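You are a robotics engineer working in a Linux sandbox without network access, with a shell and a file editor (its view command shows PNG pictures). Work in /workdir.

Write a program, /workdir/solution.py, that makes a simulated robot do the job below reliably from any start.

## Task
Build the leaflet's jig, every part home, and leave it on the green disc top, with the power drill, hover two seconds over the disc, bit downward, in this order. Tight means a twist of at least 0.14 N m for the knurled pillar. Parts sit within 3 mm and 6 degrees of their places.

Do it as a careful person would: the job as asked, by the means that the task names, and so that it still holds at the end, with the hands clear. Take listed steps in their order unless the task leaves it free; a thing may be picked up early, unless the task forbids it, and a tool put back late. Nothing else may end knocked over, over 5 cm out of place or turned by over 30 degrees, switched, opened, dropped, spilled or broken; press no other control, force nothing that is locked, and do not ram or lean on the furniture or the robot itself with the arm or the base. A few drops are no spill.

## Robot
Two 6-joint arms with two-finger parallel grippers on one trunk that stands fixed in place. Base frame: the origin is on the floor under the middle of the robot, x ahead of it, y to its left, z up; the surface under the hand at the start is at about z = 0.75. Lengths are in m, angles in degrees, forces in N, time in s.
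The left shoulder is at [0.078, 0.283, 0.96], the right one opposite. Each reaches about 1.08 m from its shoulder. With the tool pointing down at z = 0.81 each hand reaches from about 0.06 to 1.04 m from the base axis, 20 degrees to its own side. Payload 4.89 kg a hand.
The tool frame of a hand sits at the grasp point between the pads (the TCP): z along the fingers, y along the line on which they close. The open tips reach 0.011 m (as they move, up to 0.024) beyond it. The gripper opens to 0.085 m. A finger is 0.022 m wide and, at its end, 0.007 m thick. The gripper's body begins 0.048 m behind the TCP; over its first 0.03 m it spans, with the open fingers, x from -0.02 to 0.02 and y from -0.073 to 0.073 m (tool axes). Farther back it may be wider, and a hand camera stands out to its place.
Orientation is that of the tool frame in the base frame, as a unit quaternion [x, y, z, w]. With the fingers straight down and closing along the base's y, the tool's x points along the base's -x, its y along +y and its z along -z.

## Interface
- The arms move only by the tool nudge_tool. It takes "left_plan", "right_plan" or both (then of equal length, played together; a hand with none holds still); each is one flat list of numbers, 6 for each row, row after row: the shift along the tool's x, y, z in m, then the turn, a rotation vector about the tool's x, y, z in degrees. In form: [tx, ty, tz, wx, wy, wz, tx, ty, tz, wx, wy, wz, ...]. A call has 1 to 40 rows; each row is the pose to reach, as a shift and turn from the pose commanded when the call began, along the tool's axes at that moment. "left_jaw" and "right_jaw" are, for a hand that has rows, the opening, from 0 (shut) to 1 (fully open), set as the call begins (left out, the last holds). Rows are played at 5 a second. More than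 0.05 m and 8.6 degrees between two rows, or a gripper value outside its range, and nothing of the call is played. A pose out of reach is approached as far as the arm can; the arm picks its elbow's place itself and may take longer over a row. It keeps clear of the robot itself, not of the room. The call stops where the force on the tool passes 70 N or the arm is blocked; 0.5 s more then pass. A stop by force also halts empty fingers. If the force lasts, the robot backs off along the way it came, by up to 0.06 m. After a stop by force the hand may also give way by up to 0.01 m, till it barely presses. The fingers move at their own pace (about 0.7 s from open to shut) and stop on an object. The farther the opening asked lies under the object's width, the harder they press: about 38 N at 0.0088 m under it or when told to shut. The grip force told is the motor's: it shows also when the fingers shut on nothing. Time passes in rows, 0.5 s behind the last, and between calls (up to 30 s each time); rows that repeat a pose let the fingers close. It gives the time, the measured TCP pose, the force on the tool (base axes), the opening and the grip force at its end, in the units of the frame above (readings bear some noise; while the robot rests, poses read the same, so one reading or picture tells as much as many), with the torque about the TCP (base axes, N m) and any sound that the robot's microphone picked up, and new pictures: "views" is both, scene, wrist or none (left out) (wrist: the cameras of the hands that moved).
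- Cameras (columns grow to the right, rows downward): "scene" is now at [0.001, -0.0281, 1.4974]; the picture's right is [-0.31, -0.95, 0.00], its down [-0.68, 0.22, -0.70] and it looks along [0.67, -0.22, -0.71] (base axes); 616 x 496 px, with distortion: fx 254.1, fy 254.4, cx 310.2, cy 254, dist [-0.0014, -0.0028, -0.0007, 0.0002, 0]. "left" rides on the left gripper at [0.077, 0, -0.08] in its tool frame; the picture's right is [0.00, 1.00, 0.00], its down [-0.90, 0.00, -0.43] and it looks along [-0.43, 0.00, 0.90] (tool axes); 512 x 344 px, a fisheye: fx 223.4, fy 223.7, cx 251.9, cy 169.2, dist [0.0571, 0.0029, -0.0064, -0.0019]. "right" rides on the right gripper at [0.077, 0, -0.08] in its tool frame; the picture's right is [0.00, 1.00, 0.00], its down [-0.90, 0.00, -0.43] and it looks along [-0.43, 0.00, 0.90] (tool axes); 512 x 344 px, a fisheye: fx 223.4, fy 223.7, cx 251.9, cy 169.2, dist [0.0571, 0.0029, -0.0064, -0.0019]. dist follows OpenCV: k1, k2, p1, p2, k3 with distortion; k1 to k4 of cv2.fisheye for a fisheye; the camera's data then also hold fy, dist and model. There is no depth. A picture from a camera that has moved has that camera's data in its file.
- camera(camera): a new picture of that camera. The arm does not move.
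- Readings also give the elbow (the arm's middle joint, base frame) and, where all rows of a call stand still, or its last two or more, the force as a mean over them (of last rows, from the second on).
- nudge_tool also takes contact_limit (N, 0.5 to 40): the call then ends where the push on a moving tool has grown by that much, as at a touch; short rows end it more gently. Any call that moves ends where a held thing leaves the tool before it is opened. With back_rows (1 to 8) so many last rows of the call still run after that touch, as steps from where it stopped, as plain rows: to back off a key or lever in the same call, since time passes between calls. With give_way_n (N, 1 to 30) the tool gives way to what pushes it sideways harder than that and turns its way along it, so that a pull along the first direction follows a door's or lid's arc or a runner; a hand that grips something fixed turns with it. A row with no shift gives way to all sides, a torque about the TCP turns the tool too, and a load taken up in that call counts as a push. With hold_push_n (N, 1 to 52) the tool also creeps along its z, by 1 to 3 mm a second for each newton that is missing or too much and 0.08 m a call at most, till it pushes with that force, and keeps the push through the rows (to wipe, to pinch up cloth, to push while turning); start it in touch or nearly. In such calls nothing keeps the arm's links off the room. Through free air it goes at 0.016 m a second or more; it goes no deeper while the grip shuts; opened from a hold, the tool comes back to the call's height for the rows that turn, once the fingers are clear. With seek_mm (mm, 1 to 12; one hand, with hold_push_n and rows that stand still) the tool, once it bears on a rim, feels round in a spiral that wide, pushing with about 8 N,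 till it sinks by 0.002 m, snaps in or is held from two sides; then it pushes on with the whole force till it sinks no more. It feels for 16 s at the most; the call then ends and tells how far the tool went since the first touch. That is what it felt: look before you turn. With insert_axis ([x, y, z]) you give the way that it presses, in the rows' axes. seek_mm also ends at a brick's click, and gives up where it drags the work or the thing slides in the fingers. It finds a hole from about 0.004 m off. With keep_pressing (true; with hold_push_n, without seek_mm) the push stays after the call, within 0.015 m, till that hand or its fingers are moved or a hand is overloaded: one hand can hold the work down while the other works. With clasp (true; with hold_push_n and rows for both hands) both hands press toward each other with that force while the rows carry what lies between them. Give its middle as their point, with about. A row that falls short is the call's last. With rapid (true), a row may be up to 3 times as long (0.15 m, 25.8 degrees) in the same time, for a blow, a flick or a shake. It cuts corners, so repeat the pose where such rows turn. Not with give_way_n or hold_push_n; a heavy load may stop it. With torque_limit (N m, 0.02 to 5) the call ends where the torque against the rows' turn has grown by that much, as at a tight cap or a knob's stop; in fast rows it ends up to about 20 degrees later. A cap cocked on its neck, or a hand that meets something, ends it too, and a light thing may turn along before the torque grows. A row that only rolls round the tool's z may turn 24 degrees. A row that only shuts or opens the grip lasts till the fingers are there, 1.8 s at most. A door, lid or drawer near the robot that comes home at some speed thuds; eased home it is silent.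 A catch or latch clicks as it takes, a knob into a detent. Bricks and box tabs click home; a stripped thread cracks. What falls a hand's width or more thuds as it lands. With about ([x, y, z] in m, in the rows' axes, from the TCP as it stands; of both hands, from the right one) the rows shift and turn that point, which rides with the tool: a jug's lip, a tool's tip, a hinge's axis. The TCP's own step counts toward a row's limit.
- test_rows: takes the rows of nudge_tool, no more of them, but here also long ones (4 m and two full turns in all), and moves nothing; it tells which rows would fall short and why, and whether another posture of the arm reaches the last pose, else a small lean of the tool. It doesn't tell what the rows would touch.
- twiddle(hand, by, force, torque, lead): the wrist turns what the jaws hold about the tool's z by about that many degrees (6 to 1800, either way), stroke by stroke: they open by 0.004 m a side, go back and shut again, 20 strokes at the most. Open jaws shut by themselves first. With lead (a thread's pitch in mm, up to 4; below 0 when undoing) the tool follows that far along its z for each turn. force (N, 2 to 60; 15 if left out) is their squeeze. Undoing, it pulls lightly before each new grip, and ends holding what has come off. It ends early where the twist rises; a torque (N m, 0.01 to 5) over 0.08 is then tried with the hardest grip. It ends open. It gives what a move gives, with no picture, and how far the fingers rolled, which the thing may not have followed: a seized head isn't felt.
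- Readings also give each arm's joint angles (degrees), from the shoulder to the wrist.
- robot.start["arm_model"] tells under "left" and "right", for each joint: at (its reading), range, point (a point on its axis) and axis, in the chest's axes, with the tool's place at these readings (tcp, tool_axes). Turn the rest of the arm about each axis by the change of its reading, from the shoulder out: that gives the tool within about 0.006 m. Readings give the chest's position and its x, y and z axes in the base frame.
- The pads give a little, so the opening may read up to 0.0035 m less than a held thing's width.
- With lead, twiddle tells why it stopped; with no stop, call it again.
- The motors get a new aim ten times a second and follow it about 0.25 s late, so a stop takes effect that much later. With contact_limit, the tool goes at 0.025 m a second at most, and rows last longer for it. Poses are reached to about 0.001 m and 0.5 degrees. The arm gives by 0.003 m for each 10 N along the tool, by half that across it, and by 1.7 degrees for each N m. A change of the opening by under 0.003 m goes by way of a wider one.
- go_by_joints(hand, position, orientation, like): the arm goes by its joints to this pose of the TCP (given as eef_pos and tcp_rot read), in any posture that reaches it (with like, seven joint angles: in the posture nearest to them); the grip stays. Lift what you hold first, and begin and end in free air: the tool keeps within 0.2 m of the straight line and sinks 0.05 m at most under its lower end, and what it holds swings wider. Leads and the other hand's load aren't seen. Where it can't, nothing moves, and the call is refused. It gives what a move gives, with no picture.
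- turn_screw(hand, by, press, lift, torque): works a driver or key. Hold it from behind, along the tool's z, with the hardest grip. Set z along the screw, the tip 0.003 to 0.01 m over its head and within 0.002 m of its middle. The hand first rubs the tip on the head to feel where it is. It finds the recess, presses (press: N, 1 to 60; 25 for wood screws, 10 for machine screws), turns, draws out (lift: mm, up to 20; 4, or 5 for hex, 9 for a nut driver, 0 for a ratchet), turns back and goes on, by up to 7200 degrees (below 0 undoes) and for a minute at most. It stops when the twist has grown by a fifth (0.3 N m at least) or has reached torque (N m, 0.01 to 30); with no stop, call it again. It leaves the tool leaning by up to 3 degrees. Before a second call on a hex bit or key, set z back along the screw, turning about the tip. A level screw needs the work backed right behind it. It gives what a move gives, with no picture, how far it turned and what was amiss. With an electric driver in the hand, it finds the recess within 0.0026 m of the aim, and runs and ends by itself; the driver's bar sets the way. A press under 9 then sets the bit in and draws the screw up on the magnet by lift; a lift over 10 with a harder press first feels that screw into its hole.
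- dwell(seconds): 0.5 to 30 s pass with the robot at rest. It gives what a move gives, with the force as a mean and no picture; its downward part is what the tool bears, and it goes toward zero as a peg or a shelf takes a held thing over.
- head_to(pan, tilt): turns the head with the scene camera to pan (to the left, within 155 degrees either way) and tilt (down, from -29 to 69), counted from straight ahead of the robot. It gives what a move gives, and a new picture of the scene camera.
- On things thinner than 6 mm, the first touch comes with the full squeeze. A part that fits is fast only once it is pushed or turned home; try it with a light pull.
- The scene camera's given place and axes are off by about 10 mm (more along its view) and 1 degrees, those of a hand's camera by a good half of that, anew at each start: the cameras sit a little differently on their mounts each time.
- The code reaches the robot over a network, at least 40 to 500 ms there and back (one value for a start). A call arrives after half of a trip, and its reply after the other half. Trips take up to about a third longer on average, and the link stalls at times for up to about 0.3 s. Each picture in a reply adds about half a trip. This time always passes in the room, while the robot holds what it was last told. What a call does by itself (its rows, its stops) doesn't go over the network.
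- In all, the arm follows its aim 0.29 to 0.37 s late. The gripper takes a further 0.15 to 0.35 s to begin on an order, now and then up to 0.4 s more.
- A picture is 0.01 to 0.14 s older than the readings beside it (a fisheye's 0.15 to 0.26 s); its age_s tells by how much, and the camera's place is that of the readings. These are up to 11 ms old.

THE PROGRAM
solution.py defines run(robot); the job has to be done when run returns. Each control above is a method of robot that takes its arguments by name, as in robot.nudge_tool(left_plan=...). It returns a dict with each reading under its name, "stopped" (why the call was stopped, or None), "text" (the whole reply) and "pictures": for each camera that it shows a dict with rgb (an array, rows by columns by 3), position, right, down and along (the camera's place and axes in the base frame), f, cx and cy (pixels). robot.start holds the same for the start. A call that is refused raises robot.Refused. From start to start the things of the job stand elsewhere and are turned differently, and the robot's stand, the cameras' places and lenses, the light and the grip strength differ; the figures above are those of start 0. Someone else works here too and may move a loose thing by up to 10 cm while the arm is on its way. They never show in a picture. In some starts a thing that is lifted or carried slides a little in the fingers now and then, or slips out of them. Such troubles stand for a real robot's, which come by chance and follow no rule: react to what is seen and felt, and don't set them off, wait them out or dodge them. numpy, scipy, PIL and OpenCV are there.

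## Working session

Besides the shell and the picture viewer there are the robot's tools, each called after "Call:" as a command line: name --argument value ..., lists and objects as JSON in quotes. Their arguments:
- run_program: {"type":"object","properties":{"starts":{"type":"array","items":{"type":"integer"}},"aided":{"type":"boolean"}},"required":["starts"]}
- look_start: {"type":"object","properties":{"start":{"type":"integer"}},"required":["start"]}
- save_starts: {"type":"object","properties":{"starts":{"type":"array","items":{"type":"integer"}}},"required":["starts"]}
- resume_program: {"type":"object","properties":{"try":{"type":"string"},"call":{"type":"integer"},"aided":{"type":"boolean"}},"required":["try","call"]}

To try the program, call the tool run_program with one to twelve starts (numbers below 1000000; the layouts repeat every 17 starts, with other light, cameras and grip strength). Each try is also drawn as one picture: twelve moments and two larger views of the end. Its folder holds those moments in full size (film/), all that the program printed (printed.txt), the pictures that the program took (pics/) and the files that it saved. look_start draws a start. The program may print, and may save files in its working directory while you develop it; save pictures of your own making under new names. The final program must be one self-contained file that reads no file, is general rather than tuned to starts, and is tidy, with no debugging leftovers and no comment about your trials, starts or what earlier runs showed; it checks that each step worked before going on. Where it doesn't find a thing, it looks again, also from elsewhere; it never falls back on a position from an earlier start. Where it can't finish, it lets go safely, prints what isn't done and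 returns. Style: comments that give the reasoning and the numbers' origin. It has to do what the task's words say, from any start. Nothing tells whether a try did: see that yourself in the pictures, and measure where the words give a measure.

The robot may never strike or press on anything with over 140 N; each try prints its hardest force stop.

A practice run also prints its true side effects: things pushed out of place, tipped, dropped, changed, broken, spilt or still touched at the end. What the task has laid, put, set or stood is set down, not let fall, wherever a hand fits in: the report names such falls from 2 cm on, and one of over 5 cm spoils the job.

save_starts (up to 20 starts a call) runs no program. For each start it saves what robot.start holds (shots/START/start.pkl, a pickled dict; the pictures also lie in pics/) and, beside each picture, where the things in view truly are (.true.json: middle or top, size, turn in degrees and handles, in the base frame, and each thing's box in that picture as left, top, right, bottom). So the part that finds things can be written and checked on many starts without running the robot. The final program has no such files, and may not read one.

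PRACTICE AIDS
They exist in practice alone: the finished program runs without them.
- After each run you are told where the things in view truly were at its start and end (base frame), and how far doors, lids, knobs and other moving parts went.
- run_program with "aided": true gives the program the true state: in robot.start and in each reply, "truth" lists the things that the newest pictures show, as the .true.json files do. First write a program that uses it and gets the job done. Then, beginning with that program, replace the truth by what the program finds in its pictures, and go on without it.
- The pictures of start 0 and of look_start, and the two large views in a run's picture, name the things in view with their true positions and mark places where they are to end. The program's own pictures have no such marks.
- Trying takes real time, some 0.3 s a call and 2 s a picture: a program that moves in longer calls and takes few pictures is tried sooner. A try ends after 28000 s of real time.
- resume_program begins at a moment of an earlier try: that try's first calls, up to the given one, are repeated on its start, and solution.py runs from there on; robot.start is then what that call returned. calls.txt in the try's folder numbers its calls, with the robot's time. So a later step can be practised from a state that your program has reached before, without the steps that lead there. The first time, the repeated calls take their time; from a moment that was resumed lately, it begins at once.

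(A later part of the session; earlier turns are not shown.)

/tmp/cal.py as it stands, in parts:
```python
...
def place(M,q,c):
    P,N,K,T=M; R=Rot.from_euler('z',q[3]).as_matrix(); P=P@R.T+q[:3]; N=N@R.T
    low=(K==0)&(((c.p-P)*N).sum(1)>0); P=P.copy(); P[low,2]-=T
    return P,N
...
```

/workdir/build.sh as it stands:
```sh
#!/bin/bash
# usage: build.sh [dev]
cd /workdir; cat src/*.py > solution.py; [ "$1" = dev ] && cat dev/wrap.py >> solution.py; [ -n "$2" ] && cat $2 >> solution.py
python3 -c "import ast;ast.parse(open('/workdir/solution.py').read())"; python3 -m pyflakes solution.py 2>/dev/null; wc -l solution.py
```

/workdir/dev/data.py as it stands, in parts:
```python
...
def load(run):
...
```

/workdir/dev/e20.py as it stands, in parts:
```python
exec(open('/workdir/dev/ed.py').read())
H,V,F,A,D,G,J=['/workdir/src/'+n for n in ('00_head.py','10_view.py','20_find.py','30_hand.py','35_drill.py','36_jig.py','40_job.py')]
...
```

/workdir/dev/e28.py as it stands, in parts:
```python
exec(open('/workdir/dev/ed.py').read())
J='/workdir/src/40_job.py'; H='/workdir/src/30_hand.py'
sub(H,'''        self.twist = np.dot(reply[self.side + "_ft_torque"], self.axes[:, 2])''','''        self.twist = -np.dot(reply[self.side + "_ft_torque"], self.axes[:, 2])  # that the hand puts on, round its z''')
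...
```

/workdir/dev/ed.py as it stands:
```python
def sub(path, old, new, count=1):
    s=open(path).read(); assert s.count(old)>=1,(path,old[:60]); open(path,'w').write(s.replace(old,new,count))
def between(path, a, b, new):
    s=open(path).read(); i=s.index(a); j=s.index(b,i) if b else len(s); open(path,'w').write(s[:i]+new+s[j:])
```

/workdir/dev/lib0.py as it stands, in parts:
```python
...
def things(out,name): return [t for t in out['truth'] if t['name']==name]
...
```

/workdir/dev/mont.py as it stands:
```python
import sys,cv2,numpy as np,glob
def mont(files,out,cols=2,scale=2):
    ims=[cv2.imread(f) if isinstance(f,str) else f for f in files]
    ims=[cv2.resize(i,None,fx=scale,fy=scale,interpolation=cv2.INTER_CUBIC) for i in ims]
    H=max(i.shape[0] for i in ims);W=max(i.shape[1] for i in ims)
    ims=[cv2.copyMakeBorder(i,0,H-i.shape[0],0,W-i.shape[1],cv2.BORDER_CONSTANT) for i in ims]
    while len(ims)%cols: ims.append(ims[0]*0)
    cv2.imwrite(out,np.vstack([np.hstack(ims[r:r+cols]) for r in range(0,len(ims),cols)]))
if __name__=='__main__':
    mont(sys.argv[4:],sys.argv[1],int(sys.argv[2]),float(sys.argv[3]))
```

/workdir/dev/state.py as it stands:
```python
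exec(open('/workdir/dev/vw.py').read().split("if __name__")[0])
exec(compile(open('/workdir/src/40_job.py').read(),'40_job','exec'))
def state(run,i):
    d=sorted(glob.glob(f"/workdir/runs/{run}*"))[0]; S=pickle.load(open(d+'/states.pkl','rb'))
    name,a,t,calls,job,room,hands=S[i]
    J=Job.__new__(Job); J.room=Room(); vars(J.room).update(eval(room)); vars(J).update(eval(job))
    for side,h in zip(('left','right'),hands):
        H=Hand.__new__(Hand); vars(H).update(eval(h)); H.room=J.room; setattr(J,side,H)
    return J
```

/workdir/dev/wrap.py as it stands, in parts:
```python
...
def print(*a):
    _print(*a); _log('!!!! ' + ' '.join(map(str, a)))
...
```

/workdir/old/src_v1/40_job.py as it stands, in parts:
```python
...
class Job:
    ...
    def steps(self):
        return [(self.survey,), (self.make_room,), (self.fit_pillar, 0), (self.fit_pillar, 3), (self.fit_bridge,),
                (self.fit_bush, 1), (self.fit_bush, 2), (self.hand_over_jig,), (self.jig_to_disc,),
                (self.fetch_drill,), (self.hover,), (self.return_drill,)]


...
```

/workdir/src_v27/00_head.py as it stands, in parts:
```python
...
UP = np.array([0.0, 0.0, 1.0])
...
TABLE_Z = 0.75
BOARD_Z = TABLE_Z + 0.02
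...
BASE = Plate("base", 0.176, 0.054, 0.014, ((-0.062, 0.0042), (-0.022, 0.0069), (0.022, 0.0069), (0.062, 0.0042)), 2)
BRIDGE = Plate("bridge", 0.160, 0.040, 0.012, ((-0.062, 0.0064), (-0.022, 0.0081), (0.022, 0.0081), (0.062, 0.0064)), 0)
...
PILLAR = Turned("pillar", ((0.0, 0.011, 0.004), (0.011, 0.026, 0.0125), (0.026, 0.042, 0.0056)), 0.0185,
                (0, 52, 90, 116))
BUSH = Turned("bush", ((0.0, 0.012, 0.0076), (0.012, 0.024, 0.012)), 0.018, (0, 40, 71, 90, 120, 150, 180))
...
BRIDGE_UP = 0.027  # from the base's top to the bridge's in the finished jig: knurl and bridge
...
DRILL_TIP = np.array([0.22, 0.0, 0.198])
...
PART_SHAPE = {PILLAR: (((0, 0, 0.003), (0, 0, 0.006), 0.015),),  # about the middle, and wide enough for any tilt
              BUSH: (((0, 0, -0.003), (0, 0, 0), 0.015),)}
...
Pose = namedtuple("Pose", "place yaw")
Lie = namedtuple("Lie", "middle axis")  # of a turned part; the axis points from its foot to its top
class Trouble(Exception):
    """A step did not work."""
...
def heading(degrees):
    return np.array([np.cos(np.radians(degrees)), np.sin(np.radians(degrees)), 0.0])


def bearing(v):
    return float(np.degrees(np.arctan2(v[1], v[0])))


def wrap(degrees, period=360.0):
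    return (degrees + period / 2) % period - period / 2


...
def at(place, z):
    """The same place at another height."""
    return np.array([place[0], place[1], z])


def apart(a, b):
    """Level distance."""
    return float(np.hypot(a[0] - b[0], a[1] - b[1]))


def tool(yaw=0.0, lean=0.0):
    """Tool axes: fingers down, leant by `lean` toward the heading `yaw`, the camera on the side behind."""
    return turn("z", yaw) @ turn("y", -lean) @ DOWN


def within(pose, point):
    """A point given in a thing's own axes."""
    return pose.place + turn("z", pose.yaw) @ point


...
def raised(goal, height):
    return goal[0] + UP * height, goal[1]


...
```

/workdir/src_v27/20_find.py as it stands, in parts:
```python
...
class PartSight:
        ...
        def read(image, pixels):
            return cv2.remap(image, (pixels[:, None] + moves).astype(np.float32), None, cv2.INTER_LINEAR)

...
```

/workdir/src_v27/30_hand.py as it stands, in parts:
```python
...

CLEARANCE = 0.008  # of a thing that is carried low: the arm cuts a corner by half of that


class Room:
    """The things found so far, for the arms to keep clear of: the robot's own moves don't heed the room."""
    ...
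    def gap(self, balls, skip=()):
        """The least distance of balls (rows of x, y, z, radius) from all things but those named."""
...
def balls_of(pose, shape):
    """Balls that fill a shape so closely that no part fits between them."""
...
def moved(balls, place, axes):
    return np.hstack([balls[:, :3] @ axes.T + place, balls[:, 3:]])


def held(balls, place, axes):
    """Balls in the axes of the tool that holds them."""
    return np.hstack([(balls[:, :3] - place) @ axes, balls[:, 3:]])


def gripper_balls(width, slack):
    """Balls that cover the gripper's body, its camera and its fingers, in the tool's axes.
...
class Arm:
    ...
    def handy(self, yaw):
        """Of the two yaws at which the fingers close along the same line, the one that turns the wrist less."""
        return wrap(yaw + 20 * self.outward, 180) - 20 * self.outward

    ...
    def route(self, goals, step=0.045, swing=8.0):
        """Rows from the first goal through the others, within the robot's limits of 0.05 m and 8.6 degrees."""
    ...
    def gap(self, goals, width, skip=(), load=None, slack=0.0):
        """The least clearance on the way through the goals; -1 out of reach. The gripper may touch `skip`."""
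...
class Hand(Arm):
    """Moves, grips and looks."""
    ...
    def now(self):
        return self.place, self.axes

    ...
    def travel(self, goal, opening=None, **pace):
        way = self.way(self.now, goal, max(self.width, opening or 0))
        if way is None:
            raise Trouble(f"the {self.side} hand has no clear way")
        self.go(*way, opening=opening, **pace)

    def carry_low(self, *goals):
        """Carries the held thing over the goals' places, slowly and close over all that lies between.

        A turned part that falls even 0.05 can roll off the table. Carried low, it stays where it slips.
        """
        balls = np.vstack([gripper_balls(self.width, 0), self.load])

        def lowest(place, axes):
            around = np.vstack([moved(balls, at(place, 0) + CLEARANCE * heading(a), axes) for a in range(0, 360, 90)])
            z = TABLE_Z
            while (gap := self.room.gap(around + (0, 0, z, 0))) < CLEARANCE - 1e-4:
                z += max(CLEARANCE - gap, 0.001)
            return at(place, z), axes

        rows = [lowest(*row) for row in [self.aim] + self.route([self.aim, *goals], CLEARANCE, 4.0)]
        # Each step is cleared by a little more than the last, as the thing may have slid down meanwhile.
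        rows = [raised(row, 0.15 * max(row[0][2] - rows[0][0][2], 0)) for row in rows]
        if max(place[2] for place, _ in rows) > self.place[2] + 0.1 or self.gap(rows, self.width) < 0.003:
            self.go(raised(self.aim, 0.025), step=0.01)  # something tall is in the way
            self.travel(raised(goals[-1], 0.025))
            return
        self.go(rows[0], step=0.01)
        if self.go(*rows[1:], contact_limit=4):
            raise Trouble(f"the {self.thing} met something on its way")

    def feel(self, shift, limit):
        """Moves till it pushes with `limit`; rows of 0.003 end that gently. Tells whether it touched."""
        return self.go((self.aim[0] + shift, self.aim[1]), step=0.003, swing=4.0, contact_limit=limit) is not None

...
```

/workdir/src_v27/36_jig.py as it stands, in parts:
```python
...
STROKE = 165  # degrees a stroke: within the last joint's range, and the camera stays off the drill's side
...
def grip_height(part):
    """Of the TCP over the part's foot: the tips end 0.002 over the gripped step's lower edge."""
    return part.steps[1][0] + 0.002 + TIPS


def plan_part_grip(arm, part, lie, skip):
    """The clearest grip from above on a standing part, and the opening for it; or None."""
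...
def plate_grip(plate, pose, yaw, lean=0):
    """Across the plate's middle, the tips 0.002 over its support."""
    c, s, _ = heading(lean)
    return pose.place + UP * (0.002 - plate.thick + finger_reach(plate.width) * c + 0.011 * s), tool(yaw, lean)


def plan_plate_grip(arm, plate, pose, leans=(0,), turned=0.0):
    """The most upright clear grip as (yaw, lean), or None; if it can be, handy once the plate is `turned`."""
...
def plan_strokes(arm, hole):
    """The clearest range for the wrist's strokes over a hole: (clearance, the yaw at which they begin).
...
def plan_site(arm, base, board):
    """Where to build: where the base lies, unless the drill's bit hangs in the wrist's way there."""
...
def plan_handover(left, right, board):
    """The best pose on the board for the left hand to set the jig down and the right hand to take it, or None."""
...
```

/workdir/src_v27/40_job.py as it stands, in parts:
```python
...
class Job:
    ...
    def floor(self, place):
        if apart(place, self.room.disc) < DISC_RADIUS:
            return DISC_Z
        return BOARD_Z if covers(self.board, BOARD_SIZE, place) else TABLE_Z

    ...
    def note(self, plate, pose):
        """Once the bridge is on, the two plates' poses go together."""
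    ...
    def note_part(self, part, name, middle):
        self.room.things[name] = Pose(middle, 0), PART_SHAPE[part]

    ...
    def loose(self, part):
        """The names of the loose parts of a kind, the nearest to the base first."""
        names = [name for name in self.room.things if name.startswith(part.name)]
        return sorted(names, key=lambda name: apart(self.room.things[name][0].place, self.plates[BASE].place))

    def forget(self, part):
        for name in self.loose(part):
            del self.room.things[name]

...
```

```bash
cd /workdir && for f in runs/02[6-9]*/log.txt runs/03*/log.txt; do n=$(grep -c "carry_low/travel" $f); [ $n -gt 0 ] && echo "$f layout $(( $(echo $f | sed -E 's/.*start([0-9]+).*/\1/') % 17 ))" && grep "carry_low/travel" $f | cut -c1-150; done; echo total logs $(ls runs/02[6-9]*/log.txt runs/03*/log.txt | wc -l); cat dev/data.py | head -30
```

```text
runs/026_start51/log.txt layout 0
738.2 l fit_bush/carry_low/travel/go n=20  p=[0.4546, 0.0636, 0.8618] yaw=-7.9 lean=0.1 F=[-0.4, 0.2, -0.4] T=[0.02, 0.02, 0.0] w=0.0137 g=0.0 ['stopp
739.5 l carry_low/travel/go/check/rest n=3  p=[0.4543, 0.0629, 0.8617] yaw=-7.5 lean=0.2 F=[0.0, 0.0, -0.1] T=[0.01, 0.02, 0.02] w=0.0137 g=0.0 
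786.8 l fit_bush/carry_low/travel/go n=20  p=[0.5791, 0.2539, 0.8698] yaw=-80.0 lean=0.2 F=[-0.1, 0.6, -0.3] T=[-0.01, 0.03, 0.0] w=0.0219 g=31.2 
789.1 l fit_bush/carry_low/travel/go n=8  p=[0.6962, 0.3001, 0.876] yaw=-103.9 lean=0.2 F=[0.2, -0.3, 0.0] T=[0.05, 0.0, 0.0] w=0.0219 g=31.2 
runs/026_start54/log.txt layout 3
365.5 l fit_pillar/carry_low/travel/go n=16  p=[0.7667, 0.2148, 0.846] yaw=-29.7 lean=0.1 F=[0.0, -0.1, -0.8] T=[0.01, 0.0, -0.02] w=0.0245 g=32.0 
runs/026_start55/log.txt layout 4
262.1 l fit_pillar/carry_low/travel/go n=14  p=[0.7874, 0.1175, 0.8453] yaw=-59.9 lean=0.1 F=[0.4, 0.0, -1.5] T=[0.01, -0.01, 0.0] w=0.0245 g=34.3 
runs/026_start57/log.txt layout 6
313.7 l fit_pillar/carry_low/travel/go n=15  p=[0.6971, 0.1983, 0.8445] yaw=-45.1 lean=0.4 F=[0.3, 0.3, -0.1] T=[-0.01, -0.01, -0.01] w=0.0246 g=30.1 
runs/027_start56/log.txt layout 5
720.5 l fit_bush/carry_low/travel/go n=19  p=[0.8654, 0.2374, 0.8716] yaw=-100.0 lean=0.2 F=[-0.1, 0.6, 0.6] T=[-0.01, 0.01, 0.0] w=0.0226 g=31.1 
runs/028_start55/log.txt layout 4
577.0 l fit_pillar/carry_low/travel/go n=13  p=[0.7944, 0.1115, 0.8441] yaw=-44.8 lean=0.1 F=[0.4, 0.0, -1.2] T=[0.0, -0.04, 0.03] w=0.025 g=30.2 
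runs/030_start65/log.txt layout 14
474.2 l fit_bush/carry_low/travel/go n=18  p=[0.8072, 0.2396, 0.8735] yaw=-95.5 lean=0.0 F=[1.1, 0.7, -0.7] T=[-0.03, -0.01, -0.04] w=0.024 g=26.9 
runs/031_start68/log.txt layout 0
717.1 l fit_bush/carry_low/travel/go n=20  p=[0.5978, 0.2712, 0.8708] yaw=-78.8 lean=0.0 F=[0.3, 1.0, -0.5] T=[-0.02, 0.0, -0.02] w=0.0224 g=19.3 
718.9 l fit_bush/carry_low/travel/go n=6  p=[0.703, 0.2948, 0.8726] yaw=-92.6 lean=0.2 F=[0.8, -0.1, -0.5] T=[0.01, 0.0, 0.02] w=0.0224 g=19.4 
runs/031_start70/log.txt layout 2
339.3 l fit_pillar/carry_low/travel/go n=12  p=[0.8069, 0.2057, 0.8466] yaw=-44.7 lean=0.1 F=[0.7, 0.1, -1.5] T=[0.0, 0.01, 0.0] w=0.0246 g=18.6 
runs/031_start72/log.txt layout 4
300.1 l fit_pillar/carry_low/travel/go n=12  p=[0.8032, 0.0955, 0.8455] yaw=-44.7 lean=0.1 F=[0.7, -0.3, -0.1] T=[0.03, -0.02, -0.02] w=0.0249 g=29.8 
runs/032_start82/log.txt layout 14
476.9 l fit_bush/carry_low/travel/go n=20  p=[0.7791, 0.2489, 0.8738] yaw=-97.4 lean=0.3 F=[-0.2, -0.2, -0.3] T=[0.01, -0.01, 0.01] w=0.0235 g=39.3 
478.1 l fit_bush/carry_low/travel/go n=2  p=[0.8172, 0.2366, 0.872] yaw=-97.3 lean=0.3 F=[0.5, 1.1, -0.9] T=[-0.03, -0.02, 0.0] w=0.0235 g=39.1 
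runs/032_start85/log.txt layout 0
536.1 l fit_bush/carry_low/travel/go n=20  p=[0.5827, 0.2635, 0.8714] yaw=-80.0 lean=0.2 F=[-0.2, -0.5, -0.5] T=[0.0, -0.03, -0.02] w=0.0225 g=28.8 
538.2 l fit_bush/carry_low/travel/go n=7  p=[0.6942, 0.3015, 0.8735] yaw=-98.9 lean=0.4 F=[-0.6, 0.0, -1.2] T=[0.0, -0.02, -0.01] w=0.0225 g=28.9 
runs/032_start88/log.txt layout 3
261.1 l fit_pillar/carry_low/travel/go n=16  p=[0.76, 0.2115, 0.8446] yaw=-44.7 lean=0.3 F=[-1.1, -0.8, -0.8] T=[0.01, 0.02, 0.0] w=0.0245 g=30.6 
runs/032_start90/log.txt layout 5
567.2 l fit_bush/carry_low/travel/go n=18  p=[0.8563, 0.2214, 0.8736] yaw=-91.7 lean=0.5 F=[-0.3, 0.7, 0.1] T=[0.0, -0.01, -0.02] w=0.0224 g=27.0 
runs/033_start82/log.txt layout 14
752.1 l fit_bush/carry_low/travel/go n=19  p=[0.807, 0.2436, 0.873] yaw=-95.8 lean=0.3 F=[0.6, -0.5, -0.5] T=[0.0, -0.01, -0.01] w=0.0238 g=37.9 
runs/033_start85/log.txt layout 0
641.2 l fit_bush/carry_low/travel/go n=20  p=[0.5874, 0.2644, 0.8715] yaw=-79.4 lean=0.5 F=[0.0, 0.8, -0.2] T=[0.02, 0.0, 0.03] w=0.0226 g=28.5 
643.3 l fit_bush/carry_low/travel/go n=7  p=[0.697, 0.3021, 0.8734] yaw=-97.9 lean=0.3 F=[0.1, -0.4, -1.3] T=[-0.01, -0.05, 0.01] w=0.0226 g=28.2 
runs/034_start68/log.txt layout 0
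911.9 l fit_bush/carry_low/travel/go n=13  p=[0.7015, 0.2978, 0.8719] yaw=-93.8 lean=0.1 F=[-0.7, -0.2, -0.3] T=[0.02, 0.02, -0.01] w=0.0232 g=16.2 
runs/034_start72/log.txt layout 4
467.4 l fit_pillar/carry_low/travel/go n=11  p=[0.76, 0.0438, 0.8352] yaw=-33.2 lean=0.5 F=[1.0, 1.6, -0.9] T=[-0.14, 0.15, 0.04] w=0.0251 g=25.7 
runs/035_start74/log.txt layout 6
371.8 l fit_pillar/carry_low/travel/go n=15  p=[0.6826, 0.1851, 0.8425] yaw=-40.9 lean=0.1 F=[-0.8, -0.4, -1.4] T=[0.0, 0.0, 0.0] w=0.0245 g=31.4 
total logs 68
import sys,pickle,glob,time,os
sys.path.insert(0,'/workdir/dev')
for f in sorted(glob.glob('/workdir/src/[0-3]*.py')): exec(compile(open(f).read(),f,'exec'))
from mont import mont
np.set_printoptions(precision=4,suppress=True,linewidth=160)
def load(run):
    L=pickle.load(open(run+'/log.pkl','rb'))
    T={}
    for l in L:
        for t in l[4] or []:
            if 'centre' in t: T.setdefault(t['name'],{})[tuple(t['centre'])]=t
    T={k:list(v.values()) for k,v in T.items()}
    V=[(l[0],View(l[2],width=l[3][l[1]+'_width'] if l[1]!='scene' else 0.085)) for l in L]
    return V,T,L
def calib(V,T,tags=('survey','plates','low'),verbose=False):
    vs=[v for t,v in V if t in tags]
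    poses={}
    for p in (BASE,BRIDGE):
        for v in vs[1:]:
            q=spot_plate(v,p,BOARD_Z+p.thick)
            if q: poses[p]=q; break
    t0=time.time(); poses,mount,share=fit_plates(vs,poses,np.zeros(6))
    if verbose: print(mount,round(share,2),[(np.round((poses[p].place-T['jig '+p.name][0]['centre']-UP*p.thick/2)*1000,2),round(wrap(poses[p].yaw-90,180),2)) for p in poses],round(time.time()-t0,1))
    for t,v in V:
        if t not in('disc','scene'): v.correct(mount); v._free=None
    return poses,mount
```

```bash
cd /workdir && cat > dev/q49.py <<'E'
exec(open('/workdir/dev/state.py').read())
import os
def states(d):
    S=pickle.load(open(d+'/states.pkl','rb'))
    for name,a,t,calls,job,room,hands in S:
        J=Job.__new__(Job); J.room=Room(); vars(J.room).update(eval(room)); vars(J).update(eval(job))
        for side,h in zip(('left','right'),hands):
            H=Hand.__new__(Hand); vars(H).update(eval(h)); H.room=J.room; setattr(J,side,H)
        yield name,eval(a),J
def carry_case(name,a,J):
    """Puts the left hand at the part, holding it; returns the goal."""
    hand=J.left; part=PILLAR if name=='fit_pillar' else BUSH; index=a[0]
    for n in list(J.room.things):
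        for p in (PILLAR,BUSH):
            if n.startswith(p.name): J.room.things[n]=(J.room.things[n][0],PART_SHAPE[p])
    J.note(BASE,J.plates[BASE])
    if part is PILLAR:
        site=plan_site(hand,J.plates[BASE],J.board); J.note(BASE,site)
        hole=J.hole(PILLAR,index); gap,yaw=plan_strokes(hand,hole)
        outward=bearing(hole-J.plates[BASE].place)
        seeing=min(np.arange(yaw,yaw-STROKE,-15),key=lambda y:max(abs(wrap(y-outward)),60))
        goal=hole+UP*grip_height(PILLAR),tool(seeing)
    else:
        goal=J.hole(BUSH,index)+UP*grip_height(BUSH),tool(hand.handy(J.plates[BRIDGE].yaw))
    n=J.loose(part)[0]; place=J.room.things[n][0].place
    fl=J.floor(place); lie=Lie(at(place,fl+part.middle-(part.steps[0][1] if fl==BOARD_Z else 0)),UP); J.note_part(part,n,lie.middle)
    plan=plan_part_grip(hand,part,lie,(n,'board' if fl==BOARD_Z else 'table'))
    if not plan: return None
    hand.place,hand.axes=plan[0]; hand.aim=hand.now; hand.width=0.024
    hand.thing=n; hand.load=held(balls_of(*J.room.things.pop(n)),*hand.now)
    return goal
def cases(pattern='0[23]*',per=2):
    seen={}
    for p in sorted(glob.glob(f'/workdir/runs/{pattern}/states.pkl'),reverse=True):
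        d=os.path.dirname(p); lay=int(d.split('start')[1])%17; done=set()
        try: L=list(states(d))
        except Exception: continue
        for name,a,J in L:
            if name in('fit_pillar','fit_bush') and (name,a) not in done:
                done.add((name,a))
                if seen.get((lay,name,a),0)>=per: continue
                try: goal=carry_case(name,a,J)
                except Exception as e: continue
                if goal is None: continue
                seen[lay,name,a]=seen.get((lay,name,a),0)+1
                yield lay,os.path.basename(d),name,a,J,goal
if __name__=='__main__':
    out=[]
    for lay,run,name,a,J,goal in cases():
        hand=J.left; calls=[]
        def go(*goals,**k):
            calls.append((goals,k)); hand.place,hand.axes=goals[-1]; hand.aim=hand.now
        hand.go=go; start=hand.now; t=time.time()
        try: hand.carry_low(goal); err=''
        except Trouble as e: err=str(e)
        t=time.time()-t
        P=np.array([start[0]]+[g[0] for c in calls for g in c[0]])
        length=np.linalg.norm(np.diff(P[:,:2],axis=0),axis=1).sum()
        slow='contact_limit' in calls[-1][1]
        if not slow or length>apart(start[0],goal[0])+0.002 or len(P)<8:
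            out.append((lay,f"{lay} {run} {name}{a} from {start[0][:2].round(3)} yaw {bearing(start[1][:,1])-90:.0f} to {goal[0][:2].round(3)} yaw {bearing(goal[1][:,1])-90:.0f} tip {within(J.drill,DRILL_TIP)[:2].round(3)} slow {slow} n {len(P)} len {length:.3f}/{apart(start[0],goal[0]):.3f} zmax {P[:,2].max():.3f} xmin-board {P[:,0].min()-J.board.place[0]:.3f} {t:.1f}s {err}"))
        else: out.append((lay,None))
    print(len(out),'carries',len({l for l,_ in out}),'layouts')
    for l,s in sorted(o for o in out if o[1]): print(s)
E
time python3 dev/q49.py
```

```text
136 carries 17 layouts
0 033_start85 fit_bush(2,) from [0.521 0.036] yaw 0 to [0.699 0.301] yaw -98 tip [0.645 0.17 ] slow False n 5 len 0.479/0.319 zmax 0.874 xmin-board -0.199 0.1s 
0 034_start68 fit_bush(2,) from [0.523 0.034] yaw 0 to [0.703 0.297] yaw -94 tip [0.646 0.168] slow False n 5 len 0.479/0.319 zmax 0.874 xmin-board -0.198 0.1s 
2 034_start70 fit_pillar(3,) from [0.586 0.069] yaw 0 to [0.812 0.209] yaw -45 tip [0.798 0.127] slow False n 5 len 0.426/0.266 zmax 0.860 xmin-board -0.229 0.1s 
2 035_start87 fit_pillar(3,) from [ 0.494 -0.074] yaw 0 to [0.817 0.211] yaw -45 tip [0.803 0.13 ] slow False n 5 len 0.591/0.431 zmax 0.860 xmin-board -0.324 0.1s 
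3 032_start88 fit_pillar(3,) from [0.505 0.087] yaw 0 to [0.765 0.211] yaw -45 tip [0.659 0.146] slow False n 5 len 0.609/0.289 zmax 0.860 xmin-board -0.338 0.1s 
3 034_start71 fit_pillar(3,) from [0.504 0.091] yaw 0 to [0.762 0.215] yaw -30 tip [0.656 0.146] slow False n 5 len 0.607/0.287 zmax 0.860 xmin-board -0.339 0.1s 
4 031_start72 fit_pillar(3,) from [ 0.615 -0.098] yaw 0 to [0.818 0.093] yaw -45 tip [0.756 0.01 ] slow False n 5 len 0.439/0.279 zmax 0.860 xmin-board -0.198 0.1s 
4 034_start72 fit_pillar(3,) from [ 0.616 -0.096] yaw 0 to [0.818 0.093] yaw -45 tip [0.757 0.01 ] slow False n 5 len 0.436/0.276 zmax 0.860 xmin-board -0.198 0.1s 
5 031_start73 fit_bush(2,) from [0.709 0.033] yaw 0 to [0.869 0.232] yaw -89 tip [0.848 0.114] slow False n 5 len 0.415/0.255 zmax 0.874 xmin-board -0.159 0.1s 
5 032_start90 fit_bush(2,) from [0.709 0.035] yaw 0 to [0.859 0.219] yaw -92 tip [0.842 0.112] slow False n 5 len 0.397/0.237 zmax 0.874 xmin-board -0.156 0.1s 
5 034_start73 fit_pillar(3,) from [ 0.55  -0.073] yaw 0 to [0.867 0.193] yaw -45 tip [0.849 0.113] slow False n 5 len 0.574/0.414 zmax 0.860 xmin-board -0.316 0.1s 
6 026_start57 fit_pillar(3,) from [0.553 0.034] yaw 0 to [0.713 0.198] yaw -30 tip [0.593 0.108] slow False n 5 len 0.549/0.229 zmax 0.860 xmin-board -0.237 0.1s 
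6 035_start74 fit_pillar(3,) from [0.553 0.037] yaw 0 to [0.714 0.2  ] yaw -30 tip [0.594 0.111] slow False n 5 len 0.549/0.229 zmax 0.860 xmin-board -0.238 0.1s 
14 033_start82 fit_bush(2,) from [0.578 0.129] yaw 0 to [0.808 0.242] yaw -96 tip [0.67  0.139] slow False n 5 len 0.416/0.256 zmax 0.874 xmin-board -0.240 0.1s 
14 035_start65 fit_bush(2,) from [0.578 0.126] yaw 0 to [0.817 0.238] yaw -91 tip [0.669 0.134] slow False n 5 len 0.423/0.263 zmax 0.874 xmin-board -0.237 0.1s 
real	0m53.814s
user	0m53.699s
sys	0m0.092s
```

```bash
cd /workdir && python3 - <<'E'
exec(open('dev/ed.py').read())
s=open('src/30_hand.py').read()
a=s.index('    def carry_low(self, *goals):'); b=s.index('    def feel(self, shift, limit):')
new='''    def low_way(self, goals):
        """Rows that keep the held thing close over all that lies on the way; None if something tall stands there."""
        balls = np.vstack([gripper_balls(self.width, 0), self.load])

        def lowest(place, axes):
            around = np.vstack([moved(balls, at(place, 0) + CLEARANCE * heading(a), axes) for a in range(0, 360, 90)])
            z = TABLE_Z
            while (gap := self.room.gap(around + (0, 0, z, 0))) < CLEARANCE - 1e-4:
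                z += max(CLEARANCE - gap, 0.001)
            return at(place, z), axes

        rows = [lowest(*row) for row in [self.aim] + self.route([self.aim, *goals], CLEARANCE, 4.0)]
        # Each step is cleared by a little more than the last, as the thing may have slid down meanwhile.
        rows = [raised(row, 0.15 * max(row[0][2] - rows[0][0][2], 0)) for row in rows]
        if max(place[2] for place, _ in rows) > self.place[2] + 0.1:
            return None
        # The gripper is clear by now. The links keep as far off as it does, unless they are nearer at an end.
        skip = "table", *self.room.things
        first, last, least = (self.gap(some, self.width, skip) for some in (rows[:1], rows[-1:], rows))
        return rows if least > np.clip(min(first, last) - 0.002, 0, 2 * CLEARANCE) else None

    def carry_low(self, *goals):
        """Carries the held thing over the goals' places, slowly and low, and by the shortest way round what is tall.

        A turned part that falls even 0.05 can roll off the table. Carried low, it stays where it slips.
        """
        end, end_axes = goals[0]
        corners = [self.place + (end - self.place) * t + heading(bearing(end - self.place) + side) * off
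                   for t in (0, 0.3, 0.6) for side in (90, -90) for off in (0.03, 0.06, 0.09, 0.12, 0.15)]
        corners.sort(key=lambda corner: apart(self.place, corner) + apart(corner, end))
        ways = [goals] + [((corner, axes), *goals) for corner in corners for axes in (self.axes, end_axes)]
        rows = next(filter(None, map(self.low_way, ways)), None)
        if rows is None:
            self.go(raised(self.aim, 0.025), step=0.01)
            self.travel(raised(goals[-1], 0.025), step=0.01)
            return
        self.go(rows[0], step=0.01)
        if self.go(*rows[1:], contact_limit=4):
            raise Trouble(f"the {self.thing} met something on its way")

'''
open('src/30_hand.py','w').write(s[:a]+new+s[b:])
E
time python3 dev/q49.py
```

```text
136 carries 17 layouts
0 033_start85 fit_bush(2,) from [0.521 0.036] yaw 0 to [0.699 0.301] yaw -98 tip [0.645 0.17 ] slow True n 53 len 0.342/0.319 zmax 0.867 xmin-board -0.120 0.8s 
0 034_start68 fit_bush(2,) from [0.523 0.034] yaw 0 to [0.703 0.297] yaw -94 tip [0.646 0.168] slow True n 52 len 0.341/0.319 zmax 0.866 xmin-board -0.119 0.9s 
2 034_start70 fit_pillar(3,) from [0.586 0.069] yaw 0 to [0.812 0.209] yaw -45 tip [0.798 0.127] slow True n 37 len 0.273/0.266 zmax 0.853 xmin-board -0.152 0.1s 
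2 035_start87 fit_pillar(3,) from [ 0.494 -0.074] yaw 0 to [0.817 0.211] yaw -45 tip [0.803 0.13 ] slow True n 59 len 0.448/0.431 zmax 0.852 xmin-board -0.246 0.7s 
3 032_start88 fit_pillar(3,) from [0.505 0.087] yaw 0 to [0.765 0.211] yaw -45 tip [0.659 0.146] slow True n 43 len 0.314/0.289 zmax 0.847 xmin-board -0.185 0.7s 
3 034_start71 fit_pillar(3,) from [0.504 0.091] yaw 0 to [0.762 0.215] yaw -30 tip [0.656 0.146] slow True n 42 len 0.312/0.287 zmax 0.848 xmin-board -0.185 0.7s 
4 031_start72 fit_pillar(3,) from [ 0.615 -0.098] yaw 0 to [0.818 0.093] yaw -45 tip [0.756 0.01 ] slow True n 41 len 0.304/0.279 zmax 0.851 xmin-board -0.125 0.9s 
4 034_start72 fit_pillar(3,) from [ 0.616 -0.096] yaw 0 to [0.818 0.093] yaw -45 tip [0.757 0.01 ] slow True n 41 len 0.302/0.276 zmax 0.851 xmin-board -0.125 0.7s 
5 031_start73 fit_bush(2,) from [0.709 0.033] yaw 0 to [0.869 0.232] yaw -89 tip [0.848 0.114] slow True n 46 len 0.262/0.255 zmax 0.867 xmin-board -0.081 0.1s 
5 032_start90 fit_bush(2,) from [0.709 0.035] yaw 0 to [0.859 0.219] yaw -92 tip [0.842 0.112] slow True n 44 len 0.245/0.237 zmax 0.866 xmin-board -0.078 0.1s 
5 034_start73 fit_pillar(3,) from [ 0.55  -0.073] yaw 0 to [0.867 0.193] yaw -45 tip [0.849 0.113] slow True n 58 len 0.432/0.414 zmax 0.834 xmin-board -0.239 0.7s 
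6 026_start57 fit_pillar(3,) from [0.553 0.034] yaw 0 to [0.713 0.198] yaw -30 tip [0.593 0.108] slow True n 51 len 0.384/0.229 zmax 0.849 xmin-board -0.145 4.2s 
6 035_start74 fit_pillar(3,) from [0.553 0.037] yaw 0 to [0.714 0.2  ] yaw -30 tip [0.594 0.111] slow True n 51 len 0.384/0.229 zmax 0.847 xmin-board -0.144 3.8s 
14 033_start82 fit_bush(2,) from [0.578 0.129] yaw 0 to [0.808 0.242] yaw -96 tip [0.67  0.139] slow True n 40 len 0.287/0.256 zmax 0.866 xmin-board -0.162 1.2s 
14 035_start65 fit_bush(2,) from [0.578 0.126] yaw 0 to [0.817 0.238] yaw -91 tip [0.669 0.134] slow True n 40 len 0.293/0.263 zmax 0.867 xmin-board -0.159 1.0s 
real	1m10.899s
user	1m10.964s
sys	0m0.084s
```

```bash
cd /workdir && cat > dev/q50.py <<'E'
exec(open('/workdir/dev/q49.py').read().split("if __name__")[0])
from multiprocessing import Pool
def sim(hand,*goals):
    calls=[]
    def go(*g,**k):
        calls.append((g,k)); hand.place,hand.axes=g[-1]; hand.aim=hand.now
    hand.go=go; start=hand.now; t=time.time()
    try: hand.carry_low(*goals)
    except Trouble as e: return f'TROUBLE {e}'
    P=np.array([start[0]]+[g[0] for c in calls for g in c[0]])
    extra=np.linalg.norm(np.diff(P[:,:2],axis=0),axis=1).sum()-apart(start[0],goals[-1][0])
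    return ('FALLBACK' if 'contact_limit' not in calls[-1][1] else 'detour' if extra>0.002 else 'straight')+(f' +{extra:.3f} {time.time()-t:.1f}s' if extra>0.002 else '')
def hold_plate(J,plate,turned=0):
    hand=J.left; pose=J.plates[plate]; st=plan_plate_grip(hand,plate,pose,(0,),turned)
    if not st: return None
    hand.place,hand.axes=plate_grip(plate,pose,*st); hand.aim=hand.now; hand.width=plate.width
    hand.load=held(balls_of(*J.room.things.pop(plate.name)),*hand.now); return st[0]
def one(p):
    d=os.path.dirname(p); lay=int(d.split('start')[1])%17; out=[]; done=set(); rng=np.random.default_rng(lay)
    for name,a,J in states(d):
        if (name,a) in done: continue
        done.add((name,a)); hand=J.left
        if name in('fit_pillar','fit_bridge','jig_to_disc','fit_bush'): J.note(BASE,J.plates[BASE])
        if (name,a)==('fit_pillar',(0,)):
            site=plan_site(hand,J.plates[BASE],J.board)
            if site is not J.plates[BASE] and hold_plate(J,BASE) is not None:
                out.append(('site',sim(hand,plate_grip(BASE,site,hand.handy(site.yaw)))))
        if name=='fit_bridge':
            J.forget(PILLAR); base=J.plates[BASE]; yaw=hold_plate(J,BRIDGE,base.yaw-J.plates[BRIDGE].yaw)
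            if yaw is not None:
                goal=plate_grip(BRIDGE,Pose(base.place+UP*BRIDGE_UP,base.yaw),yaw+base.yaw-J.plates[BRIDGE].yaw); b=0.08*heading(base.yaw+90)
                out.append(('bridge1',sim(hand,(goal[0]+b*np.sign(b@(hand.place-base.place)),goal[1])))); out.append(('bridge2',sim(hand,goal)))
        if name=='jig_to_disc':
            J.forget(BUSH); m=plan_handover(hand,J.right,J.board)
            if hold_plate(J,BASE) is not None: out.append(('jig',sim(hand,plate_grip(BASE,m,hand.handy(m.yaw)))))
        if (name,a) in (('fit_pillar',(3,)),('fit_bush',(1,)),('fit_bush',(2,))):
            part=PILLAR if name=='fit_pillar' else BUSH; n=J.loose(part)
            if not n: continue
            pl=J.room.things[n[0]][0].place+rng.uniform(0.03,0.12)*heading(rng.uniform(-120,60)); J.note_part(part,n[0],pl)
            g=carry_case(name,a,J)
            if g: out.append(('moved '+part.name,sim(hand,g)))
    return lay,os.path.basename(d),out
ps={}
for p in sorted(glob.glob('/workdir/runs/02[2-9]*/states.pkl')+glob.glob('/workdir/runs/03*/states.pkl'),reverse=True): ps.setdefault(int(os.path.dirname(p).split('start')[1])%17,[]).append(p)
with Pool(2) as pool: R=sorted(pool.map(one,[p for v in ps.values() for p in v[:4]]))
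import collections
print(collections.Counter((k,o.split()[0]) for _,_,out in R for k,o in out))
for lay,run,out in R:
    for k,o in out:
        if o[0] in 'FT' or (o!='straight' and 'moved' not in k): print(lay,run,k,o)
E
time OMP_NUM_THREADS=1 python3 dev/q50.py
```

```text
Counter({('moved bush', 'straight'): 95, ('jig', 'straight'): 48, ('bridge1', 'straight'): 48, ('bridge2', 'straight'): 48, ('moved pillar', 'straight'): 41, ('site', 'straight'): 28, ('moved pillar', 'detour'): 10, ('moved bush', 'detour'): 8, ('moved pillar', 'FALLBACK'): 1})
4 028_start55 moved pillar FALLBACK +0.320 8.4s
real	1m48.613s
user	3m27.234s
sys	0m0.199s
```

```bash
cd /workdir && python3 - <<'E'
exec(open('dev/ed.py').read())
p='src/30_hand.py'
sub(p,'''self.room.gap(around + (0, 0, z, 0))) < CLEARANCE''','''self.room.gap(around + (0, 0, z, 0), TALL)) < CLEARANCE''')
sub(p,'''        if max(place[2] for place, _ in rows) > self.place[2] + 0.1:
            return None
        # The gripper is clear by now. The links keep as far off as it does, unless they are nearer at an end.
        skip = "table", *self.room.things
        first, last, least = (self.gap(some, self.width, skip) for some in (rows[:1], rows[-1:], rows))
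        return rows if least > np.clip(min(first, last) - 0.002, 0, 2 * CLEARANCE) else None
''','''        # Tall things are passed at twice the clearance, unless the way begins or ends nearer to one.
        cleared = {"table", *self.room.things} - TALL
        first, last, least = (self.gap(some, self.width, cleared) for some in (rows[:1], rows[-1:], rows))
        return rows if least > np.clip(min(first, last) - 0.002, -0.01, 2 * CLEARANCE) else None
''')
sub(p,'''the arm cuts a corner by half of that
''','''the arm cuts a corner by half of that
TALL = {"drill", "disc"}  # such a thing goes round these, not over them
''')
E
time OMP_NUM_THREADS=1 python3 dev/q50.py; python3 dev/q49.py | cut -d' ' -f1-3,13-
```

```text
Counter({('moved bush', 'straight'): 93, ('jig', 'straight'): 48, ('bridge1', 'straight'): 48, ('bridge2', 'straight'): 48, ('moved pillar', 'straight'): 41, ('site', 'straight'): 28, ('moved pillar', 'detour'): 11, ('moved bush', 'detour'): 10})
136 carries 17
0 033_start85 fit_bush(2,) -98 tip [0.645 0.17 ] slow True n 53 len 0.342/0.319 zmax 0.867 xmin-board -0.120 0.6s 
0 034_start68 fit_bush(2,) -94 tip [0.646 0.168] slow True n 52 len 0.341/0.319 zmax 0.866 xmin-board -0.119 0.7s 
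2 034_start70 fit_pillar(3,) -45 tip [0.798 0.127] slow True n 37 len 0.273/0.266 zmax 0.853 xmin-board -0.152 0.1s 
2 035_start87 fit_pillar(3,) yaw -45 tip [0.803 0.13 ] slow True n 59 len 0.448/0.431 zmax 0.852 xmin-board -0.246 0.9s 
3 032_start88 fit_pillar(3,) -45 tip [0.659 0.146] slow True n 43 len 0.314/0.289 zmax 0.847 xmin-board -0.185 0.6s 
3 034_start71 fit_pillar(3,) -30 tip [0.656 0.146] slow True n 42 len 0.312/0.287 zmax 0.848 xmin-board -0.185 0.6s 
4 031_start72 fit_pillar(3,) yaw -45 tip [0.756 0.01 ] slow True n 41 len 0.304/0.279 zmax 0.851 xmin-board -0.125 0.8s 
4 034_start72 fit_pillar(3,) yaw -45 tip [0.757 0.01 ] slow True n 41 len 0.302/0.276 zmax 0.851 xmin-board -0.125 0.6s 
5 031_start73 fit_bush(2,) -89 tip [0.848 0.114] slow True n 46 len 0.262/0.255 zmax 0.867 xmin-board -0.081 0.1s 
5 032_start90 fit_bush(2,) -92 tip [0.842 0.112] slow True n 44 len 0.245/0.237 zmax 0.866 xmin-board -0.078 0.1s 
5 034_start73 fit_pillar(3,) 0.193] yaw -45 tip [0.849 0.113] slow True n 58 len 0.432/0.414 zmax 0.834 xmin-board -0.239 1.1s 
6 026_start57 fit_pillar(3,) -30 tip [0.593 0.108] slow True n 51 len 0.384/0.229 zmax 0.849 xmin-board -0.145 3.5s 
6 035_start74 fit_pillar(3,) ] yaw -30 tip [0.594 0.111] slow True n 51 len 0.384/0.229 zmax 0.847 xmin-board -0.144 3.7s 
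14 033_start82 fit_bush(2,) -96 tip [0.67  0.139] slow True n 40 len 0.287/0.256 zmax 0.866 xmin-board -0.162 0.8s 
14 035_start65 fit_bush(2,) -91 tip [0.669 0.134] slow True n 40 len 0.293/0.263 zmax 0.867 xmin-board -0.159 0.9s 
real	1m23.824s
user	2m36.980s
sys	0m0.192s
```

```bash
cd /workdir && ./build.sh dev
```

```text
2081 solution.py
```

Call:
run_program --starts '[125,124,128,134]' --aided true

```text
start 125: the program ran to its end; ended at 761 s after 365 calls; force stops 0; side effects: none; picture: runs/039_start125/film.png
truly, at the start (base frame, m): green disc top top [0.712, -0.388, 0.997], turned 0.0 degrees; jig base middle [0.715, 0.26, 0.777], turned -90.0 degrees; jig bridge middle [0.632, 0.26, 0.776], turned -90.0 degrees; knurled pillar middle [0.554, 0.035, 0.771], turned 152.0 degrees; drill bush middle [0.477, 0.119, 0.762], turned 41.0 degrees; knurled pillar middle [0.469, 0.288, 0.771], turned -160.0 degrees; drill bush middle [0.555, 0.165, 0.77], turned 0.0 degrees; power drill middle [0.806, 0.046, 0.888], turned 164.0 degrees; round green disc middle [0.713, -0.388, 0.888], turned 0.0 degrees; drill chuck middle [0.686, 0.081, 0.948], turned to 0.0 degrees (shut 0.0, open 360.0)
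truly, at the end (base frame, m): green disc top top [0.712, -0.388, 0.997], turned 0.0 degrees; jig base middle [0.726, -0.479, 1.004], turned 2.0 degrees; jig bridge middle [0.726, -0.479, 1.032], turned 2.0 degrees; knurled pillar middle [0.788, -0.476, 1.022], turned -156.0 degrees; drill bush middle [0.748, -0.478, 1.038], turned 23.0 degrees; knurled pillar middle [0.664, -0.481, 1.022], turned -35.0 degrees; drill bush middle [0.704, -0.48, 1.038], turned -66.0 degrees; power drill middle [0.795, 0.049, 0.888], turned 163.0 degrees; round green disc middle [0.713, -0.388, 0.888], turned 0.0 degrees
truly, parts that move: drill chuck turns from 0 (shut) to 360 (open) degrees: 0 at the start, 0 to 0 on the way, 0 at the end; drill torque collar turns from 0 (shut) to 240 (open) degrees: 240 at the start, 240 to 240 on the way, 240 at the end; drill speed switch slides from 0 (shut) to 12 (open) mm: 0 at the start, 0 to 0 on the way, 0 at the end; drill trigger slides from 0 (shut) to 9 (open) mm: -0 at the start, -0 to -0 on the way, -0 at the end; battery release button turns from 0 (shut) to 12 (open) degrees: -0 at the start, -0 to -0 on the way, -0 at the end; drill direction switch slides from -5 (shut) to 5 (open) mm: 5 at the start, 5 to 5 on the way, 5 at the end
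fit bush: the bush 1 slipped out of the fingers

start 124: the program ran to its end; ended at 880 s after 387 calls; force stops 0; side effects: none; picture: runs/039_start124/film.png
truly, at the start (base frame, m): green disc top top [0.878, -0.462, 0.997], turned 2.0 degrees; jig base middle [0.865, 0.21, 0.777], turned -90.0 degrees; jig bridge middle [0.782, 0.21, 0.776], turned -90.0 degrees; knurled pillar middle [0.596, 0.313, 0.771], turned 152.0 degrees; drill bush middle [0.636, 0.18, 0.762], turned -162.0 degrees; knurled pillar middle [0.705, 0.245, 0.78], turned 0.0 degrees; drill bush middle [0.71, 0.033, 0.762], turned 155.0 degrees; power drill middle [1.03, -0.005, 0.888], turned 148.0 degrees; round green disc middle [0.878, -0.462, 0.888], turned 2.0 degrees
truly, at the end (base frame, m): green disc top top [0.878, -0.462, 0.997], turned 2.0 degrees; jig base middle [0.879, -0.551, 1.004], turned -3.0 degrees; jig bridge middle [0.88, -0.551, 1.032], turned -3.0 degrees; drill bush middle [0.858, -0.55, 1.038], turned -162.0 degrees; knurled pillar middle [0.818, -0.547, 1.022], turned 127.0 degrees; drill bush middle [0.901, -0.553, 1.038], turned 155.0 degrees; power drill middle [1.03, -0.007, 0.888], turned 148.0 degrees; round green disc middle [0.878, -0.462, 0.888], turned 2.0 degrees
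truly, parts that move: drill chuck turns from 0 (shut) to 360 (open) degrees: 0 at the start, 0 to 0 on the way, -0 at the end; drill torque collar turns from 0 (shut) to 240 (open) degrees: 240 at the start, 240 to 240 on the way, 240 at the end; drill speed switch slides from 0 (shut) to 12 (open) mm: 0 at the start, 0 to 0 on the way, 0 at the end; drill trigger slides from 0 (shut) to 9 (open) mm: -0 at the start, -0 to -0 on the way, -0 at the end; battery release button turns from 0 (shut) to 12 (open) degrees: -0 at the start, -0 to -0 on the way, -0 at the end; drill direction switch slides from -5 (shut) to 5 (open) mm: 5 at the start, 5 to 5 on the way, 5 at the end
fit bridge: there is no room to grip the bridge
jig to disc: the base slipped out of the fingers

start 128: the program ran to its end; ended at 1111 s after 508 calls; force stops 0; side effects: none; picture: runs/039_start128/film.png
truly, at the start (base frame, m): green disc top top [0.775, -0.36, 0.997], turned 3.0 degrees; jig base middle [0.765, 0.26, 0.777], turned -90.0 degrees; jig bridge middle [0.682, 0.26, 0.776], turned -90.0 degrees; knurled pillar middle [0.605, 0.355, 0.78], turned 0.0 degrees; drill bush middle [0.546, 0.061, 0.762], turned -2.0 degrees; knurled pillar middle [0.605, 0.295, 0.78], turned 0.0 degrees; drill bush middle [0.505, 0.187, 0.762], turned -106.0 degrees; power drill middle [0.956, 0.083, 0.888], turned -164.0 degrees; round green disc middle [0.775, -0.36, 0.888], turned 3.0 degrees
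truly, at the end (base frame, m): green disc top top [0.775, -0.36, 0.997], turned 3.0 degrees; jig base middle [0.78, -0.442, 1.004], turned 5.0 degrees; jig bridge middle [0.781, -0.442, 1.032], turned 5.0 degrees; drill bush middle [0.803, -0.44, 1.038], turned 2.0 degrees; knurled pillar middle [0.718, -0.447, 1.022], turned 13.0 degrees; drill bush middle [0.759, -0.444, 1.038], turned -108.0 degrees; power drill middle [0.957, 0.083, 0.888], turned -164.0 degrees; round green disc middle [0.775, -0.36, 0.888], turned 3.0 degrees
truly, parts that move: drill chuck turns from 0 (shut) to 360 (open) degrees: 0 at the start, 0 to 0 on the way, -0 at the end; drill torque collar turns from 0 (shut) to 240 (open) degrees: 240 at the start, 240 to 240 on the way, 240 at the end; drill speed switch slides from 0 (shut) to 12 (open) mm: 0 at the start, 0 to 0 on the way, 0 at the end; battery release button turns from 0 (shut) to 12 (open) degrees: -0 at the start, -0 to -0 on the way, -0 at the end; drill trigger slides from 0 (shut) to 9 (open) mm: -0 at the start, -0 to -0 on the way, -0 at the end; drill direction switch slides from -5 (shut) to 5 (open) mm: 5 at the start, 5 to 5 on the way, 5 at the end
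fit pillar: the pillar 1 slipped out of the fingers
fit pillar: the pillar 1 slipped out of the fingers
fit bridge: the bridge slipped out of the fingers

start 134: the program ran to its end; ended at 942 s after 391 calls; force stops 0; side effects: none; picture: runs/039_start134/film.png
truly, at the start (base frame, m): green disc top top [0.757, -0.474, 0.997], turned 2.0 degrees; jig base middle [0.765, 0.21, 0.777], turned -90.0 degrees; jig bridge middle [0.682, 0.21, 0.776], turned -90.0 degrees; knurled pillar middle [0.503, 0.287, 0.771], turned 108.0 degrees; drill bush middle [0.533, 0.223, 0.762], turned 114.0 degrees; knurled pillar middle [0.605, 0.245, 0.78], turned 0.0 degrees; drill bush middle [0.501, -0.046, 0.762], turned 50.0 degrees; power drill middle [0.866, -0.059, 0.888], turned 177.0 degrees; round green disc middle [0.757, -0.474, 0.888], turned 2.0 degrees; drill chuck middle [0.741, -0.052, 0.948], turned to 0.0 degrees (shut 0.0, open 360.0)
truly, at the end (base frame, m): green disc top top [0.757, -0.474, 0.997], turned 2.0 degrees; jig base middle [0.757, -0.562, 1.004], turned -5.0 degrees; jig bridge middle [0.757, -0.563, 1.032], turned -5.0 degrees; drill bush middle [0.735, -0.561, 1.038], turned 108.0 degrees; knurled pillar middle [0.695, -0.558, 1.022], turned 125.0 degrees; drill bush middle [0.779, -0.565, 1.038], turned 46.0 degrees; power drill middle [0.855, -0.057, 0.888], turned 174.0 degrees; round green disc middle [0.757, -0.474, 0.888], turned 2.0 degrees
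truly, parts that move: drill chuck turns from 0 (shut) to 360 (open) degrees: 0 at the start, 0 to 0 on the way, 0 at the end; drill torque collar turns from 0 (shut) to 240 (open) degrees: 240 at the start, 240 to 240 on the way, 240 at the end; drill speed switch slides from 0 (shut) to 12 (open) mm: 0 at the start, 0 to 0 on the way, 0 at the end; drill trigger slides from 0 (shut) to 9 (open) mm: -0 at the start, -0 to -0 on the way, -0 at the end; battery release button turns from 0 (shut) to 12 (open) degrees: -0 at the start, -0 to -0 on the way, -0 at the end; drill direction switch slides from -5 (shut) to 5 (open) mm: 5 at the start, 5 to 5 on the way, 5 at the end
fit pillar: the pillar 1 slipped out of the fingers
fit pillar: the pillar 2 slipped out of the fingers
jig to disc: the base slipped out of the fingers
```

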